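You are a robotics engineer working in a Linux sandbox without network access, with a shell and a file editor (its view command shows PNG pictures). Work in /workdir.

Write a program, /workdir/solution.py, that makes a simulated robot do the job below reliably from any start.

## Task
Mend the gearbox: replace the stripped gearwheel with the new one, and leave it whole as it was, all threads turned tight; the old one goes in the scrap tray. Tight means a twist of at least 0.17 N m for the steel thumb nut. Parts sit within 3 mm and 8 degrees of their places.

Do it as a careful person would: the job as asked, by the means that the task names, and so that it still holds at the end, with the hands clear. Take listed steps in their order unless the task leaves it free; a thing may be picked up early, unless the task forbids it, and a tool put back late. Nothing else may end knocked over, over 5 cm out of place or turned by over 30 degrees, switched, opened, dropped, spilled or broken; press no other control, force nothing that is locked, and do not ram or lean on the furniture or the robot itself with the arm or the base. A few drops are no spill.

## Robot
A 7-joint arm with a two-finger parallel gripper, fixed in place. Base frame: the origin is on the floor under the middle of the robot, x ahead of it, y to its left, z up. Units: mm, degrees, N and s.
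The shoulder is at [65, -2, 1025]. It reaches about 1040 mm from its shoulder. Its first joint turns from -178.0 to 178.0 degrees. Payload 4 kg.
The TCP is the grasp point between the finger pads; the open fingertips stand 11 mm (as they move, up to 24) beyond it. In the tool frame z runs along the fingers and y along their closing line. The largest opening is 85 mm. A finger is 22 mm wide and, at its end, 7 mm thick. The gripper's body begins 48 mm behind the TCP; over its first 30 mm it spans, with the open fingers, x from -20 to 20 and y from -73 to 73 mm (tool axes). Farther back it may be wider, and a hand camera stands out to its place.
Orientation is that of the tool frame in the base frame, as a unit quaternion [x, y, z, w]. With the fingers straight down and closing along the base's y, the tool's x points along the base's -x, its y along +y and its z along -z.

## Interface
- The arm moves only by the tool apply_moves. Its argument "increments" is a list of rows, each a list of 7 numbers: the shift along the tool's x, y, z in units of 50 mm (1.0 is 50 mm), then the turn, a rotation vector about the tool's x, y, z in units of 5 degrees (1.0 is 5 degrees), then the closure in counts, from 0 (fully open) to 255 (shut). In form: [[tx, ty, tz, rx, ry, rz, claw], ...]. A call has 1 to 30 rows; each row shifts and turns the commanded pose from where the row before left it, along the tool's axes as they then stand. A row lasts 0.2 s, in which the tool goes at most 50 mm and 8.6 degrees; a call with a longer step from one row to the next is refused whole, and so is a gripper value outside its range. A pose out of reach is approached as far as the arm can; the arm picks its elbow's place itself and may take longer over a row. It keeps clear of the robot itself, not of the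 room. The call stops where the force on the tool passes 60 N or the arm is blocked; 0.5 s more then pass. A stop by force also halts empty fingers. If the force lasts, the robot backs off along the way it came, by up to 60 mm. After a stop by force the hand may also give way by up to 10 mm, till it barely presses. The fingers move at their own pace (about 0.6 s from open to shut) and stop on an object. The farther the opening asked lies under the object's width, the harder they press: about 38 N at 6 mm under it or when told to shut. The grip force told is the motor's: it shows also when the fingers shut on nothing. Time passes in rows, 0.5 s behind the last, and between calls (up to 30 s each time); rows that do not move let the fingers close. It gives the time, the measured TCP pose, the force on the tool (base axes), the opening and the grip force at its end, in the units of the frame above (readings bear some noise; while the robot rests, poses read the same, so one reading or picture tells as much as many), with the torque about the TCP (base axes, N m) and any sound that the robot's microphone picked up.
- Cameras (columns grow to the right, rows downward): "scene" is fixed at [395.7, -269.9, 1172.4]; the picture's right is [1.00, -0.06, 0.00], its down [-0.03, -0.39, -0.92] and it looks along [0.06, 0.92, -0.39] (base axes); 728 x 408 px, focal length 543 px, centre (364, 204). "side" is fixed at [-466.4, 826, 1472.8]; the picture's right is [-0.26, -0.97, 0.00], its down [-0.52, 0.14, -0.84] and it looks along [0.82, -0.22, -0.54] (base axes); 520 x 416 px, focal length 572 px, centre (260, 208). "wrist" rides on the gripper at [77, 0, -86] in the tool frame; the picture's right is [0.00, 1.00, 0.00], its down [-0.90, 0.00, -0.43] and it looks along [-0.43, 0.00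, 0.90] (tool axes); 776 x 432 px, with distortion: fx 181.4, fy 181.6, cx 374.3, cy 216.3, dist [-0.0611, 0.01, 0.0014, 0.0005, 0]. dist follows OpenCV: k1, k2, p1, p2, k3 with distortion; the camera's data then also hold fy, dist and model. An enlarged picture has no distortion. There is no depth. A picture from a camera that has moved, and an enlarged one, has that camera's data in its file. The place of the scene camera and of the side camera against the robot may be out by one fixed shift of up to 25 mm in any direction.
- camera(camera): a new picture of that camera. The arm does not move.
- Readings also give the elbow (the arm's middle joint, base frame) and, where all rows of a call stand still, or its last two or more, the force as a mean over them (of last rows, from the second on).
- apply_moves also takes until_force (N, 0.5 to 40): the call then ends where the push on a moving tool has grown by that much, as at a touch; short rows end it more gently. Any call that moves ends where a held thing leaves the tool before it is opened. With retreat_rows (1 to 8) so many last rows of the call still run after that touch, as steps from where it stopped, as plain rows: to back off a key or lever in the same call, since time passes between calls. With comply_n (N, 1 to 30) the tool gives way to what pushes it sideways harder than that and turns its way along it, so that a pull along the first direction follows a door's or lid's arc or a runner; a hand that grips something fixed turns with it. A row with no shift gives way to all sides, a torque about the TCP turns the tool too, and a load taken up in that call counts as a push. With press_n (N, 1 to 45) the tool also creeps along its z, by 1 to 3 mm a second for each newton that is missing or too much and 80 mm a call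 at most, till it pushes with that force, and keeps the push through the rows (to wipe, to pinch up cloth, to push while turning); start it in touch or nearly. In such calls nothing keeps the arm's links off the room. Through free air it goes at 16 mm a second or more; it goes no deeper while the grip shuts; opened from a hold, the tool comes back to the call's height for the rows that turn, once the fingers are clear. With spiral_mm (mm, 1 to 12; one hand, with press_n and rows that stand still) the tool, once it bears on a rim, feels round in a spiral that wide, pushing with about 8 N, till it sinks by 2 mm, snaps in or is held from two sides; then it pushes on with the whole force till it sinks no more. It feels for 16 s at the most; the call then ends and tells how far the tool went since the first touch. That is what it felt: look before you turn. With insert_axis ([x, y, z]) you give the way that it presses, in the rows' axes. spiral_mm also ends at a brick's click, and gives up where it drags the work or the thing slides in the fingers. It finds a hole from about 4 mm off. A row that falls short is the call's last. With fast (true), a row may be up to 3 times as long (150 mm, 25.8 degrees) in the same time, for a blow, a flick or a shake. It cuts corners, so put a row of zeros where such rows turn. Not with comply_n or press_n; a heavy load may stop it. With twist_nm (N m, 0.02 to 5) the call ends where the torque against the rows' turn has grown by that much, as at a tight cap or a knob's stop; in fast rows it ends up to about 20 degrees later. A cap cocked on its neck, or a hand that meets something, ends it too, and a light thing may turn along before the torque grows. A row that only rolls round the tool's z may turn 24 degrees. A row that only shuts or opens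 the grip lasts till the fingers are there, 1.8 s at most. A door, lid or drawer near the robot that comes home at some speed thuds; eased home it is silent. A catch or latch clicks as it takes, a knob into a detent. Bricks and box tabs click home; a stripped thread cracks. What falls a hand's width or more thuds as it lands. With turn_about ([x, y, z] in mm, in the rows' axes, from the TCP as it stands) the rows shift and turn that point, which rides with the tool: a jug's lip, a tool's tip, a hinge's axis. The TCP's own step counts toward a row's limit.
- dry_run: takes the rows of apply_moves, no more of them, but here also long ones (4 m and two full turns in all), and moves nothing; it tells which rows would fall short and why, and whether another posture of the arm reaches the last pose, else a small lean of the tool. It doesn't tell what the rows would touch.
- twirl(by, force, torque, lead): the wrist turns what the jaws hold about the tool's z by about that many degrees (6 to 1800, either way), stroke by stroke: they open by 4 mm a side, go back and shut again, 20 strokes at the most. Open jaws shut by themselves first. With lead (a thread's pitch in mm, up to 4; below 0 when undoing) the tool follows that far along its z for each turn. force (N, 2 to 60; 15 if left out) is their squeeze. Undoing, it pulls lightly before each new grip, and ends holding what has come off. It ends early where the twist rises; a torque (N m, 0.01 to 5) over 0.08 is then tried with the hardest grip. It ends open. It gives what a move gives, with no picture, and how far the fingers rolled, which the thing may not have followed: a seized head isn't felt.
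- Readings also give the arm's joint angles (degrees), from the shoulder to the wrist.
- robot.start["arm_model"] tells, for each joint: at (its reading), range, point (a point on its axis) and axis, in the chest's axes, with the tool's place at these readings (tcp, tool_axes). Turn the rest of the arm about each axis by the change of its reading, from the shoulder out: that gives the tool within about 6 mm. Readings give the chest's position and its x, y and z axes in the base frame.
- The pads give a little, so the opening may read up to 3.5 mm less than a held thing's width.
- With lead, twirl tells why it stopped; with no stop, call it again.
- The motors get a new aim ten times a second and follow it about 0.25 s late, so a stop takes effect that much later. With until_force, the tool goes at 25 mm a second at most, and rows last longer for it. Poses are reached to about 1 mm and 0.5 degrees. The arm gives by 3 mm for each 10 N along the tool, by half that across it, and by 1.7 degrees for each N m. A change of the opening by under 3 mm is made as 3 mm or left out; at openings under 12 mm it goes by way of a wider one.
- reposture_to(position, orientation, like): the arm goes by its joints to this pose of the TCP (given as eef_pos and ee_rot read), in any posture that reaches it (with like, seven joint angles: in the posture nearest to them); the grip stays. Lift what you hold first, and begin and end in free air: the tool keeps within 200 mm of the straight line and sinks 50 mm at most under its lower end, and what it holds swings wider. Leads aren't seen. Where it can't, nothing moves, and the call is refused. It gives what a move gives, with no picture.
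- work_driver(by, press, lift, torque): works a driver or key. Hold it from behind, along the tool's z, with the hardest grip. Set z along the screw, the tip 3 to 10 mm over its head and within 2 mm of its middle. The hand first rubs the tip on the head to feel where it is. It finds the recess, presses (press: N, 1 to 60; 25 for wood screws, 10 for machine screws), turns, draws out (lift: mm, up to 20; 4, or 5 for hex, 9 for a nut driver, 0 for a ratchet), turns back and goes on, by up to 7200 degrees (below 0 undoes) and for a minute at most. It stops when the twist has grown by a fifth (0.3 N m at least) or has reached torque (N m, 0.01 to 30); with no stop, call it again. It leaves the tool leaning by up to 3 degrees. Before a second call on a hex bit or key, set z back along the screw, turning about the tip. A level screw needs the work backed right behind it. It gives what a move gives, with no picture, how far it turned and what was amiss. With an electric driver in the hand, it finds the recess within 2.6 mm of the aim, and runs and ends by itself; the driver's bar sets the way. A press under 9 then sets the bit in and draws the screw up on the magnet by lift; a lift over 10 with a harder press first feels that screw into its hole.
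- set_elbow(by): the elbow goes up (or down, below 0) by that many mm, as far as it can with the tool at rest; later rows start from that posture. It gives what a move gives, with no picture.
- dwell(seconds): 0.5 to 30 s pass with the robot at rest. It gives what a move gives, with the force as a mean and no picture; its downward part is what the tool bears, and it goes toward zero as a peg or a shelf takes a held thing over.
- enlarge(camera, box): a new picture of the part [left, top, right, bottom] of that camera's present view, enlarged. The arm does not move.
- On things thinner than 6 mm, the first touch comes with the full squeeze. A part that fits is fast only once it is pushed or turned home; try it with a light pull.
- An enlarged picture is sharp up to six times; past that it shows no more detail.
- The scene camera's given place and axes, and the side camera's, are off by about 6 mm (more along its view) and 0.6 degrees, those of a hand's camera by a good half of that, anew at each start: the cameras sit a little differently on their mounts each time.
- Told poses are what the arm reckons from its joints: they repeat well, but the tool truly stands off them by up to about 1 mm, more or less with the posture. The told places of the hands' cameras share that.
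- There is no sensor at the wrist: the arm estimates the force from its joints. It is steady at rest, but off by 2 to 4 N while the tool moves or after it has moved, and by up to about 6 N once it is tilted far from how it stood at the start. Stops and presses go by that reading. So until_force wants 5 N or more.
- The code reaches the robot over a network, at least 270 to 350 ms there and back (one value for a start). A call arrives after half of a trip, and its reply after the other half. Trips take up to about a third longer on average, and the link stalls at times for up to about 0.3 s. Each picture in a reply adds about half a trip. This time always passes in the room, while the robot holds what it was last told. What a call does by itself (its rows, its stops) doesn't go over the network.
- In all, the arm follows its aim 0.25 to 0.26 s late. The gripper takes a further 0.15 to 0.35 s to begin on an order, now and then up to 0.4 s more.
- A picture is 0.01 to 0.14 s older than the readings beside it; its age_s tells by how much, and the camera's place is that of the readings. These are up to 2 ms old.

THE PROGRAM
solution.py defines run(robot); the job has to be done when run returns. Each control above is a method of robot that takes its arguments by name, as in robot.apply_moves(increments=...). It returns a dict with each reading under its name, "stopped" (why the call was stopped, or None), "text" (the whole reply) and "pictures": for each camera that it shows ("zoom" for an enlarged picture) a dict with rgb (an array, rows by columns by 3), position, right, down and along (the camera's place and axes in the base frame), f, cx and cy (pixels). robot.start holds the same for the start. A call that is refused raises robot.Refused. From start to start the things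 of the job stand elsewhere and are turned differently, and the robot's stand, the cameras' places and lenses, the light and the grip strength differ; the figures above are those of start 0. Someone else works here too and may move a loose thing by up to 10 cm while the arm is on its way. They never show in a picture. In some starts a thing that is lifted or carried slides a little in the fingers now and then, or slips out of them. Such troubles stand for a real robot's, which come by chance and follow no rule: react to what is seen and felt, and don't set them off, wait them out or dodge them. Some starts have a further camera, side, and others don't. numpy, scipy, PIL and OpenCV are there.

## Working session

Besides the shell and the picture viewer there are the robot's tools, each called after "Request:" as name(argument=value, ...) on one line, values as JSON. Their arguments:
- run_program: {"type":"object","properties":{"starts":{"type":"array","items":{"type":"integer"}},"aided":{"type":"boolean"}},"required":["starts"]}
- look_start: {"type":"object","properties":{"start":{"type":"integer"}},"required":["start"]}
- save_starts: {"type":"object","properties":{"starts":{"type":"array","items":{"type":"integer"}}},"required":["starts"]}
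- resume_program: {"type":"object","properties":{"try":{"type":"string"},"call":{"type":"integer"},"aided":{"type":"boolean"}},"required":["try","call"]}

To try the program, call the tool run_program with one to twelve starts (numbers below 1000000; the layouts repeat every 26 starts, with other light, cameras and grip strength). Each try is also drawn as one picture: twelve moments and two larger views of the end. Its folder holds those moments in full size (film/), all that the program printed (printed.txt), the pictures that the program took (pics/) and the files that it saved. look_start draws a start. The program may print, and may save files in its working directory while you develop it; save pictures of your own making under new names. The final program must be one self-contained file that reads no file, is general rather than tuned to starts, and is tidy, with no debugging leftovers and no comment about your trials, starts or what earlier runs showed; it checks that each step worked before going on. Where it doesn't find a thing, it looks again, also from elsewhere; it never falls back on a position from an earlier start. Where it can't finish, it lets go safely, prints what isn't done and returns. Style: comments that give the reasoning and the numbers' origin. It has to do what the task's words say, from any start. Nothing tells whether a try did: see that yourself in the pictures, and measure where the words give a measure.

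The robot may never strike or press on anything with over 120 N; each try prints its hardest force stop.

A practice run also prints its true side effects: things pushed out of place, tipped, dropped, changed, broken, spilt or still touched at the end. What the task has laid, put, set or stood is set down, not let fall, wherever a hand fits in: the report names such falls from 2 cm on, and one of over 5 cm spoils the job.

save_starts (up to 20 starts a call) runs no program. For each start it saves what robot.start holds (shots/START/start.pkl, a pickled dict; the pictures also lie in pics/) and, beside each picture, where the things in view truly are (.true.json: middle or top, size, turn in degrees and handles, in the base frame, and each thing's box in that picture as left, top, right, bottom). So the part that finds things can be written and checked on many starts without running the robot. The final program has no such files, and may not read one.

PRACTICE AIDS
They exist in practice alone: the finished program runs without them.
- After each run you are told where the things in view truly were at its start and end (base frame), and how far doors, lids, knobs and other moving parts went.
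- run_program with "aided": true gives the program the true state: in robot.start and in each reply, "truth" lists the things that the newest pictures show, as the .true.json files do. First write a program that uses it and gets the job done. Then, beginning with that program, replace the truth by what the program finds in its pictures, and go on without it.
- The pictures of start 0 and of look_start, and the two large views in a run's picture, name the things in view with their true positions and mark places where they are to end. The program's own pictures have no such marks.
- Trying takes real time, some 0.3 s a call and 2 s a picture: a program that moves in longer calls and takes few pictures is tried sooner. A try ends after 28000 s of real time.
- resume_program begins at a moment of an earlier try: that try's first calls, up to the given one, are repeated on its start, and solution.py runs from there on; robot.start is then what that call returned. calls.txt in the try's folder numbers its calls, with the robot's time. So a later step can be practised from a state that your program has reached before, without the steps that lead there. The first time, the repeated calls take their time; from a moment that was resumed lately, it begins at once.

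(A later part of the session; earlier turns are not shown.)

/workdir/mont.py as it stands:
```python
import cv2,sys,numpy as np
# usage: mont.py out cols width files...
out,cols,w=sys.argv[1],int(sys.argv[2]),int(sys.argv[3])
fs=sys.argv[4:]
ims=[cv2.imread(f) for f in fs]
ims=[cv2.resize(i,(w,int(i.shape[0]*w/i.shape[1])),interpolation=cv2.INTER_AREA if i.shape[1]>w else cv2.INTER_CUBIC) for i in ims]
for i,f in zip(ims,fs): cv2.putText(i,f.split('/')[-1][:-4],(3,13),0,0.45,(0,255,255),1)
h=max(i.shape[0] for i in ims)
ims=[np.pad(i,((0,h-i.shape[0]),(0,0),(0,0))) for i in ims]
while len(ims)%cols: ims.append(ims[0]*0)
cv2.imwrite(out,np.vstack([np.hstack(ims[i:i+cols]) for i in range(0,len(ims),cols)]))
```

Request:
run_program(starts=[0,19,15,22,9,5], aided=true)

```text
start 0: the program ran to its end; ended at 46 s after 25 calls; force stops 0; side effects: none; picture: runs/009_start0/film.png
truly, at the start (base frame, mm): drive pinion middle [499.0, 502.0, 778.0], turned -45.0 degrees; gearwheel middle [631.0, 233.0, 750.0], turned -46.0 degrees; output gear middle [559.0, 442.0, 778.0], turned -45.0 degrees; gear bridge middle [529.0, 472.0, 790.0], turned -45.0 degrees; crank wheel middle [499.0, 502.0, 812.0], turned -45.0 degrees; steel thumb nut middle [462.0, 540.0, 796.0], turned -45.0 degrees; steel thumb nut middle [596.0, 405.0, 796.0], turned -45.0 degrees; stripped gearwheel middle [530.0, 474.0, 762.0], turned -45.0 degrees; scrap top [347.0, 672.0, 744.0], turned -24.0 degrees; scrap tray middle [347.0, 672.0, 754.0], turned -24.0 degrees; roller cheek middle [125.0, 748.0, 750.0], turned -32.0 degrees
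truly, at the end (base frame, mm): drive pinion middle [499.0, 502.0, 778.0], turned -45.0 degrees; gearwheel middle [631.0, 233.0, 750.0], turned -46.0 degrees; output gear middle [559.0, 442.0, 778.0], turned -45.0 degrees; gear bridge middle [529.0, 472.0, 790.0], turned -45.0 degrees; crank wheel middle [499.0, 502.0, 812.0], turned -45.0 degrees; steel thumb nut middle [462.0, 540.0, 796.0], turned -45.0 degrees; steel thumb nut middle [596.0, 405.0, 796.0], turned -45.0 degrees; stripped gearwheel middle [530.0, 474.0, 762.0], turned -45.0 degrees; scrap top [347.0, 672.0, 744.0], turned -24.0 degrees; scrap tray middle [347.0, 672.0, 754.0], turned -24.0 degrees; roller cheek middle [125.0, 748.0, 750.0], turned -32.0 degrees; gearbox base middle [529.0, 472.0, 769.0], turned -45.0 degrees; gearbox leaflet middle [695.0, 758.0, 873.0], turned -63.0 degrees; yellow t-shirt middle [356.0, 1029.0, 775.0], its own corners (two of the hem, then the upper outer ends) [[331.0, 969.0, 741.0], [333.0, 1039.0, 741.0], [438.0, 1096.0, 741.0], [400.0, 1019.0, 741.0]], the middle of its top edge [382.0, 1025.0, 817.0], 17% lying open

start 19: the program ran to its end; ended at 44 s after 25 calls; force stops 0; side effects: none; picture: runs/009_start19/film.png
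truly, at the start (base frame, mm): drive pinion middle [534.0, 467.0, 778.0], turned -45.0 degrees; gearwheel middle [751.0, 251.0, 750.0], turned 87.0 degrees; output gear middle [594.0, 407.0, 778.0], turned -45.0 degrees; gear bridge middle [564.0, 437.0, 790.0], turned -45.0 degrees; crank wheel middle [534.0, 467.0, 812.0], turned -45.0 degrees; steel thumb nut middle [497.0, 504.0, 796.0], turned -45.0 degrees; steel thumb nut middle [631.0, 370.0, 796.0], turned -45.0 degrees; stripped gearwheel middle [566.0, 439.0, 762.0], turned -45.0 degrees; scrap top [332.0, 560.0, 744.0], turned -14.0 degrees
truly, at the end (base frame, mm): drive pinion middle [534.0, 467.0, 778.0], turned -45.0 degrees; gearwheel middle [733.0, 327.0, 750.0], turned 84.0 degrees; output gear middle [594.0, 407.0, 778.0], turned -45.0 degrees; gear bridge middle [564.0, 437.0, 790.0], turned -45.0 degrees; crank wheel middle [534.0, 467.0, 812.0], turned -45.0 degrees; steel thumb nut middle [497.0, 504.0, 796.0], turned -45.0 degrees; steel thumb nut middle [631.0, 370.0, 796.0], turned -45.0 degrees; stripped gearwheel middle [566.0, 439.0, 762.0], turned -45.0 degrees; scrap top [332.0, 560.0, 744.0], turned -14.0 degrees; scrap tray middle [332.0, 560.0, 754.0], turned -14.0 degrees; roller cheek middle [161.0, 713.0, 750.0], turned -32.0 degrees; gearbox base middle [564.0, 437.0, 769.0], turned -45.0 degrees

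start 15: the program ran to its end; ended at 47 s after 25 calls; force stops 0; side effects: none; picture: runs/009_start15/film.png
truly, at the start (base frame, mm): drive pinion middle [428.0, 573.0, 778.0], turned -45.0 degrees; gearwheel middle [626.0, 370.0, 750.0], turned 140.0 degrees; shaft spacer middle [458.0, 543.0, 778.0], turned -45.0 degrees; output gear middle [488.0, 513.0, 778.0], turned -45.0 degrees; gear bridge middle [458.0, 543.0, 790.0], turned -45.0 degrees; crank wheel middle [428.0, 573.0, 812.0], turned -45.0 degrees; steel thumb nut middle [391.0, 610.0, 796.0], turned -45.0 degrees; steel thumb nut middle [525.0, 476.0, 796.0], turned -45.0 degrees; stripped gearwheel middle [460.0, 545.0, 762.0], turned -45.0 degrees; scrap top [245.0, 736.0, 744.0], turned -53.0 degrees
truly, at the end (base frame, mm): drive pinion middle [428.0, 573.0, 778.0], turned -45.0 degrees; gearwheel middle [626.0, 370.0, 750.0], turned 140.0 degrees; shaft spacer middle [458.0, 543.0, 778.0], turned -45.0 degrees; output gear middle [488.0, 513.0, 778.0], turned -45.0 degrees; gear bridge middle [458.0, 543.0, 790.0], turned -45.0 degrees; crank wheel middle [428.0, 573.0, 812.0], turned -45.0 degrees; steel thumb nut middle [391.0, 610.0, 796.0], turned -45.0 degrees; steel thumb nut middle [525.0, 476.0, 796.0], turned -45.0 degrees; stripped gearwheel middle [460.0, 545.0, 762.0], turned -45.0 degrees; scrap top [245.0, 736.0, 744.0], turned -53.0 degrees; scrap tray middle [245.0, 736.0, 754.0], turned -53.0 degrees; roller cheek middle [55.0, 819.0, 750.0], turned -32.0 degrees; gearbox base middle [458.0, 543.0, 769.0], turned -45.0 degrees; yellow t-shirt middle [285.0, 1100.0, 775.0], its own corners (two of the hem, then the upper outer ends)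 [[260.0, 1040.0, 741.0], [262.0, 1109.0, 741.0], [367.0, 1167.0, 741.0], [330.0, 1089.0, 741.0]], the middle of its top edge [311.0, 1096.0, 817.0], 17% lying open

start 22: the program ran to its end; ended at 50 s after 25 calls; force stops 0; side effects: none; picture: runs/009_start22/film.png
truly, at the start (base frame, mm): drive pinion middle [357.0, 502.0, 778.0], turned -45.0 degrees; gearwheel middle [634.0, 256.0, 750.0], turned 158.0 degrees; output gear middle [418.0, 442.0, 778.0], turned -45.0 degrees; gear bridge middle [387.0, 472.0, 790.0], turned -45.0 degrees; crank wheel middle [357.0, 502.0, 812.0], turned -45.0 degrees; steel thumb nut middle [320.0, 540.0, 796.0], turned -45.0 degrees; steel thumb nut middle [455.0, 405.0, 796.0], turned -45.0 degrees; stripped gearwheel middle [389.0, 474.0, 762.0], turned -45.0 degrees; scrap top [141.0, 611.0, 744.0], turned -20.0 degrees; scrap tray middle [141.0, 611.0, 754.0], turned -20.0 degrees; gearbox base middle [387.0, 472.0, 769.0], turned -45.0 degrees
truly, at the end (base frame, mm): drive pinion middle [357.0, 502.0, 778.0], turned -45.0 degrees; gearwheel middle [634.0, 256.0, 750.0], turned 158.0 degrees; output gear middle [418.0, 442.0, 778.0], turned -45.0 degrees; gear bridge middle [387.0, 472.0, 790.0], turned -45.0 degrees; crank wheel middle [357.0, 502.0, 812.0], turned -45.0 degrees; steel thumb nut middle [320.0, 540.0, 796.0], turned -45.0 degrees; steel thumb nut middle [455.0, 405.0, 796.0], turned -45.0 degrees; stripped gearwheel middle [389.0, 474.0, 762.0], turned -45.0 degrees; scrap top [141.0, 611.0, 744.0], turned -20.0 degrees; scrap tray middle [141.0, 611.0, 754.0], turned -20.0 degrees; roller cheek middle [-16.0, 748.0, 750.0], turned -32.0 degrees; gearbox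 base middle [387.0, 472.0, 769.0], turned -45.0 degrees

start 9: the program ran to its end; ended at 45 s after 25 calls; force stops 0; side effects: none; picture: runs/009_start9/film.png
truly, at the start (base frame, mm): drive pinion middle [428.0, 361.0, 778.0], turned -45.0 degrees; gearwheel middle [548.0, 158.0, 750.0], turned 89.0 degrees; output gear middle [488.0, 301.0, 778.0], turned -45.0 degrees; gear bridge middle [458.0, 331.0, 790.0], turned -45.0 degrees; crank wheel middle [428.0, 361.0, 812.0], turned -45.0 degrees; steel thumb nut middle [391.0, 398.0, 796.0], turned -45.0 degrees; steel thumb nut middle [525.0, 264.0, 796.0], turned -45.0 degrees; stripped gearwheel middle [460.0, 332.0, 762.0], turned -45.0 degrees; scrap top [271.0, 535.0, 744.0], turned -57.0 degrees; gearbox base middle [458.0, 331.0, 769.0], turned -45.0 degrees
truly, at the end (base frame, mm): drive pinion middle [428.0, 361.0, 778.0], turned -45.0 degrees; gearwheel middle [548.0, 158.0, 750.0], turned 89.0 degrees; output gear middle [488.0, 301.0, 778.0], turned -45.0 degrees; gear bridge middle [458.0, 331.0, 790.0], turned -45.0 degrees; crank wheel middle [428.0, 361.0, 812.0], turned -45.0 degrees; steel thumb nut middle [391.0, 398.0, 796.0], turned -45.0 degrees; steel thumb nut middle [525.0, 264.0, 796.0], turned -45.0 degrees; stripped gearwheel middle [460.0, 332.0, 762.0], turned -45.0 degrees; scrap top [271.0, 535.0, 744.0], turned -57.0 degrees; scrap tray middle [271.0, 535.0, 754.0], turned -57.0 degrees; roller cheek middle [55.0, 607.0, 750.0], turned -32.0 degrees; gearbox base middle [458.0, 331.0, 769.0], turned -45.0 degrees; gearbox leaflet middle [645.0, 484.0, 873.0], turned -35.0 degrees; yellow t-shirt middle [285.0, 888.0, 775.0], its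 own corners (two of the hem, then the upper outer ends) [[260.0, 828.0, 741.0], [262.0, 897.0, 741.0], [367.0, 955.0, 741.0], [330.0, 877.0, 741.0]], the middle of its top edge [311.0, 884.0, 817.0], 17% lying open

start 5: the program ran to its end; ended at 46 s after 25 calls; force stops 0; side effects: none; picture: runs/009_start5/film.png
truly, at the start (base frame, mm): drive pinion middle [499.0, 432.0, 778.0], turned -45.0 degrees; gearwheel middle [528.0, 226.0, 750.0], turned -155.0 degrees; output gear middle [559.0, 372.0, 778.0], turned -45.0 degrees; gear bridge middle [529.0, 402.0, 790.0], turned -45.0 degrees; crank wheel middle [499.0, 432.0, 812.0], turned -45.0 degrees; steel thumb nut middle [462.0, 469.0, 796.0], turned -45.0 degrees; steel thumb nut middle [596.0, 334.0, 796.0], turned -45.0 degrees; stripped gearwheel middle [530.0, 403.0, 762.0], turned -45.0 degrees; scrap top [312.0, 564.0, 744.0], turned -23.0 degrees; gearbox base middle [529.0, 402.0, 769.0], turned -45.0 degrees
truly, at the end (base frame, mm): drive pinion middle [499.0, 432.0, 778.0], turned -45.0 degrees; gearwheel middle [552.0, 164.0, 750.0], turned -152.0 degrees; output gear middle [559.0, 372.0, 778.0], turned -45.0 degrees; gear bridge middle [529.0, 402.0, 790.0], turned -45.0 degrees; crank wheel middle [499.0, 432.0, 812.0], turned -45.0 degrees; steel thumb nut middle [462.0, 469.0, 796.0], turned -45.0 degrees; steel thumb nut middle [596.0, 334.0, 796.0], turned -45.0 degrees; stripped gearwheel middle [530.0, 403.0, 762.0], turned -45.0 degrees; scrap top [312.0, 564.0, 744.0], turned -23.0 degrees; scrap tray middle [312.0, 564.0, 754.0], turned -23.0 degrees; roller cheek middle [125.0, 677.0, 750.0], turned -32.0 degrees; gearbox base middle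 [529.0, 402.0, 769.0], turned -45.0 degrees
```

```bash
cd /workdir; for d in $(ls -d runs/* | tail -6); do echo $d; grep "stopped" $d/log.txt | cut -c1-120; tail -1 $d/log.txt | cut -c1-30; done; python3 mont.py pics/m.png 3 600 runs/*/z01_overview.png runs/*/z09_new.png
```

```text
runs/009_start0
go t 34.1 rt 30 j7 35.0 [458.29 401.29 763.8 ] -135 err [0.11 0.01 0.  ] [-0.04  0.11 -0.08] F [-0.9, -0.2, 2.1] T [0.09
go t 45.0 rt 38 j7 -5.5 [292.5
runs/009_start15
go t 33.3 rt 28 j7 22.2 [387.29 472.29 763.3 ] -135 err [-0.29  0.41  0.  ] [-0.04  0.11 -0.08] F [-0.7, 1.1, 0.8] T [-0
go t 46.8 rt 38 j7 -22.9 [190.
runs/009_start19
go t 33.0 rt 29 j7 29.4 [493.29 366.29 762.9 ] -135 err [-0.99  0.01  0.  ] [-0.09  0.21  0.18] F [0.1, 1.0, 0.7] T [0.0
go t 43.6 rt 38 j7 -1.2 [277.5
runs/009_start22
go t 32.8 rt 29 j7 41.2 [316.29 401.29 763.6 ] -135 err [-0.39  0.41  0.  ] [-0.04  0.11  0.18] F [2.1, 0.1, 0.9] T [0.0
go t 49.0 rt 42 j7 -30.7 [ 86.
runs/009_start5
go t 34.2 rt 29 j7 48.2 [458.29 331.29 764.  ] -135 err [0.01 0.51 0.  ] [-0.04  0.11  0.28] F [-0.6, 1.2, 2.5] T [-0.14
go t 45.2 rt 38 j7 11.6 [257.5
runs/009_start9
go t 32.8 rt 29 j7 61.7 [387.29 260.29 763.5 ] -135 err [-0.29  0.51  0.  ] [ 0.04 -0.11  0.13] F [-1.3, -1.2, 3.9] T [0
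go t 43.9 rt 38 j7 13.3 [216.5
```

View /workdir/pics/m.png

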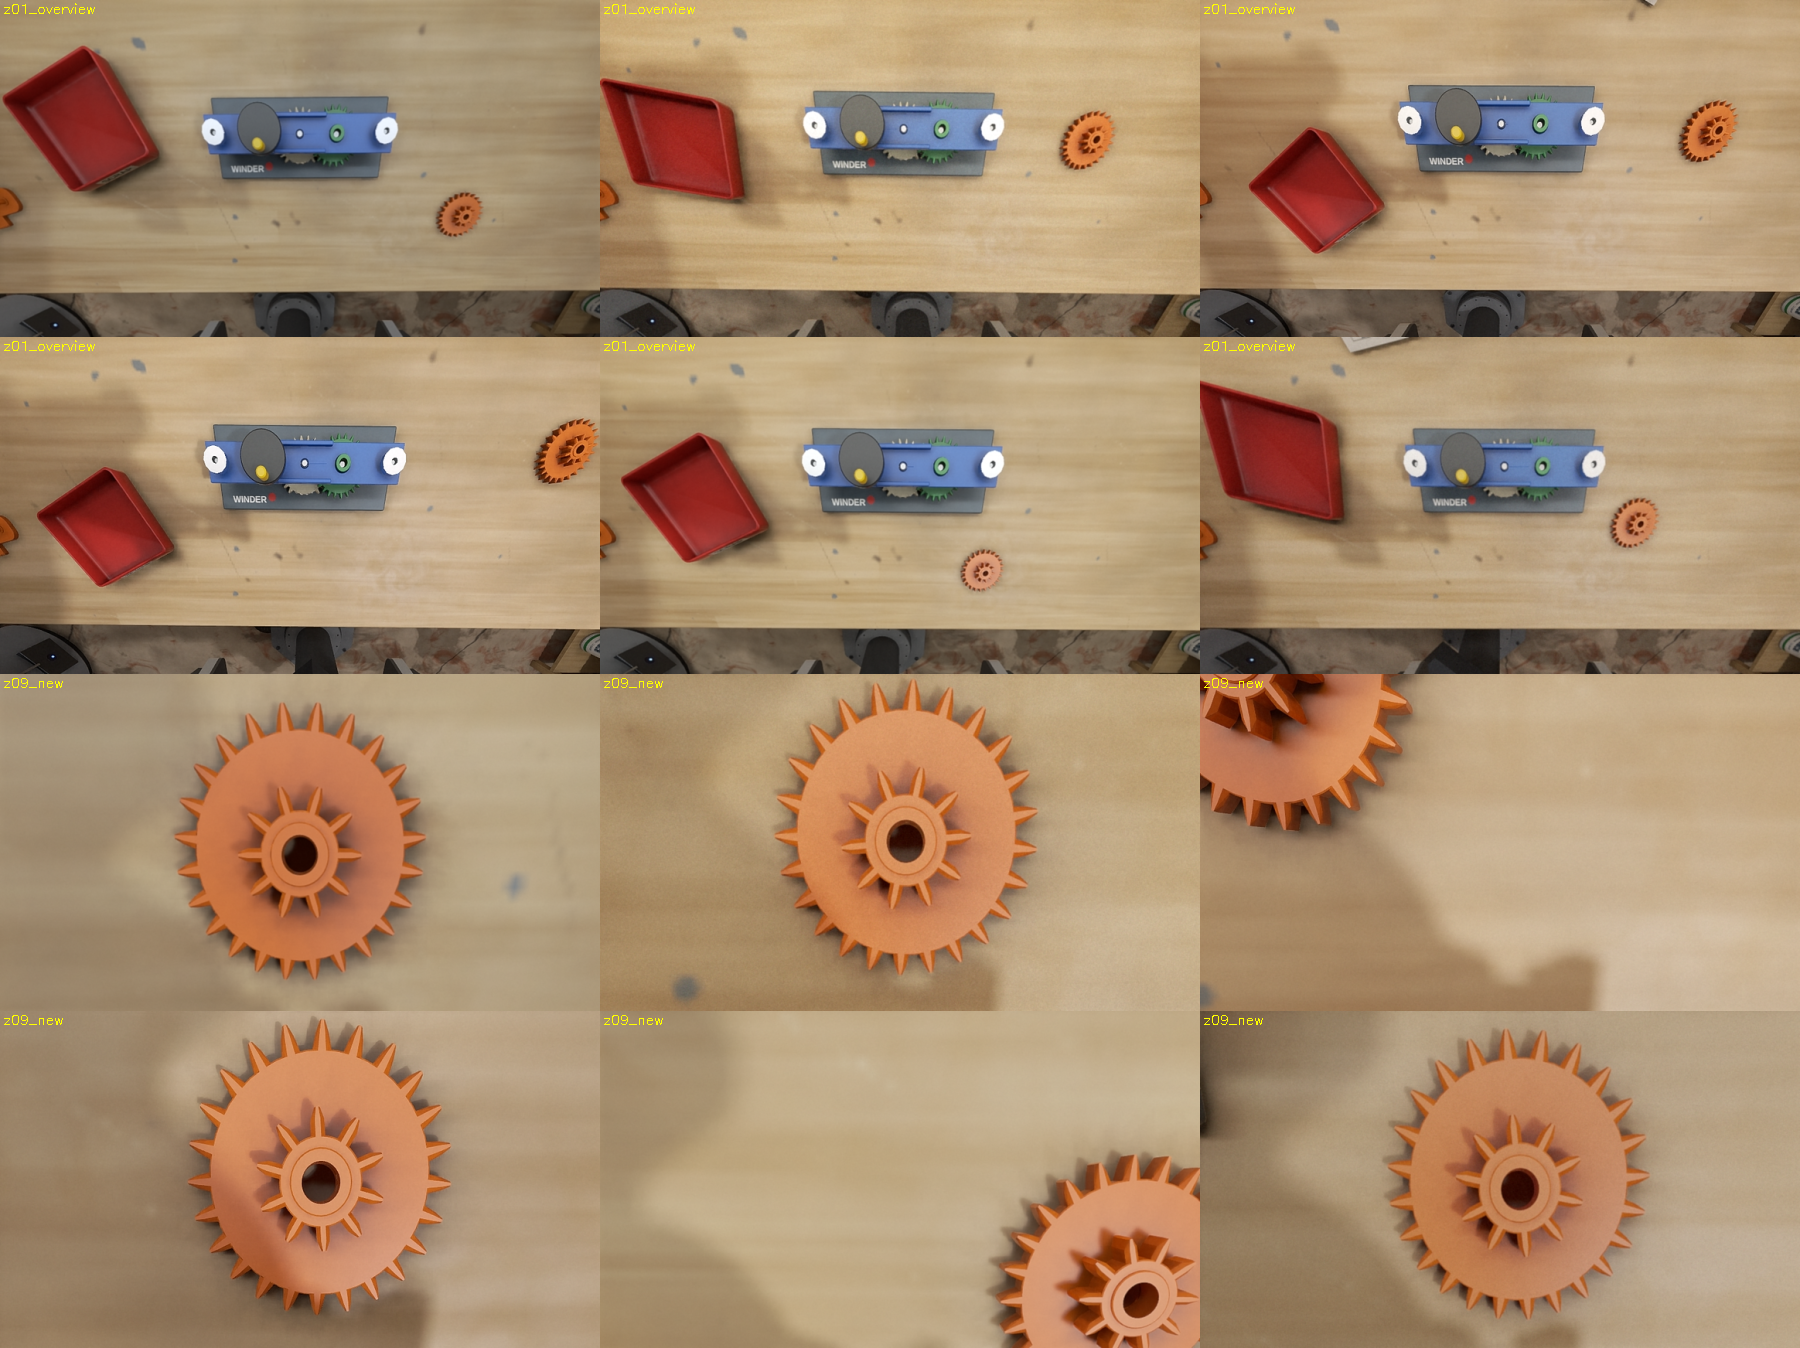

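```bash
cd /workdir
cat > rect.py <<'E'
import pickle,numpy as np,cv2
def rect(fn,ctr,yaw,hw,hh,s=10,grid=5):
    c=pickle.load(open(fn,'rb'))['pic']
    u=np.array([np.cos(np.radians(yaw)),np.sin(np.radians(yaw)),0]); v=np.cross([0,0,1],u)
    X,Y=np.meshgrid(np.arange(-hw*s,hw*s+1)/s,-np.arange(-hh*s,hh*s+1)/s)
    P=np.array(ctr)+X[...,None]*u+Y[...,None]*v-c['position']
    z=P@c['along']
    im=cv2.remap(c['rgb'][:,:,::-1].copy(),(c['cx']-.5+c['f']*(P@c['right'])/z).astype('f4'),(c['cy']-.5+c['f']*(P@c['down'])/z).astype('f4'),cv2.INTER_CUBIC)
    for x in range(-hw,hw+1):
        for y in range(-hh,hh+1):
            if (x%grid==0 and y%grid==0): cv2.circle(im,((x+hw)*s,(hh-y)*s),1,(255,0,255),-1)
            elif x==0 or y==0: im[(hh-y)*s,(x+hw)*s]=(0,255,255)
    return im
if __name__=='__main__':
    R='runs/008_start0/'
    a=rect('runs/009_start0/z09_new.pkl',[631,233,750],-46,36,36,12)
    b=rect('runs/009_start0/z09_new.pkl',[631,233,760],-46,18,18,24)
    cv2.imwrite('pics/m.png',np.hstack([a,b]))
E
python3 rect.py; python3 mont.py pics/m2.png 2 900 runs/008_start0/z04_brup.png runs/008_start0/z12_empty.png runs/006_start0/z04_crankup.png runs/007_start0/z02_nutup.png
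```

```text
(no output)
```

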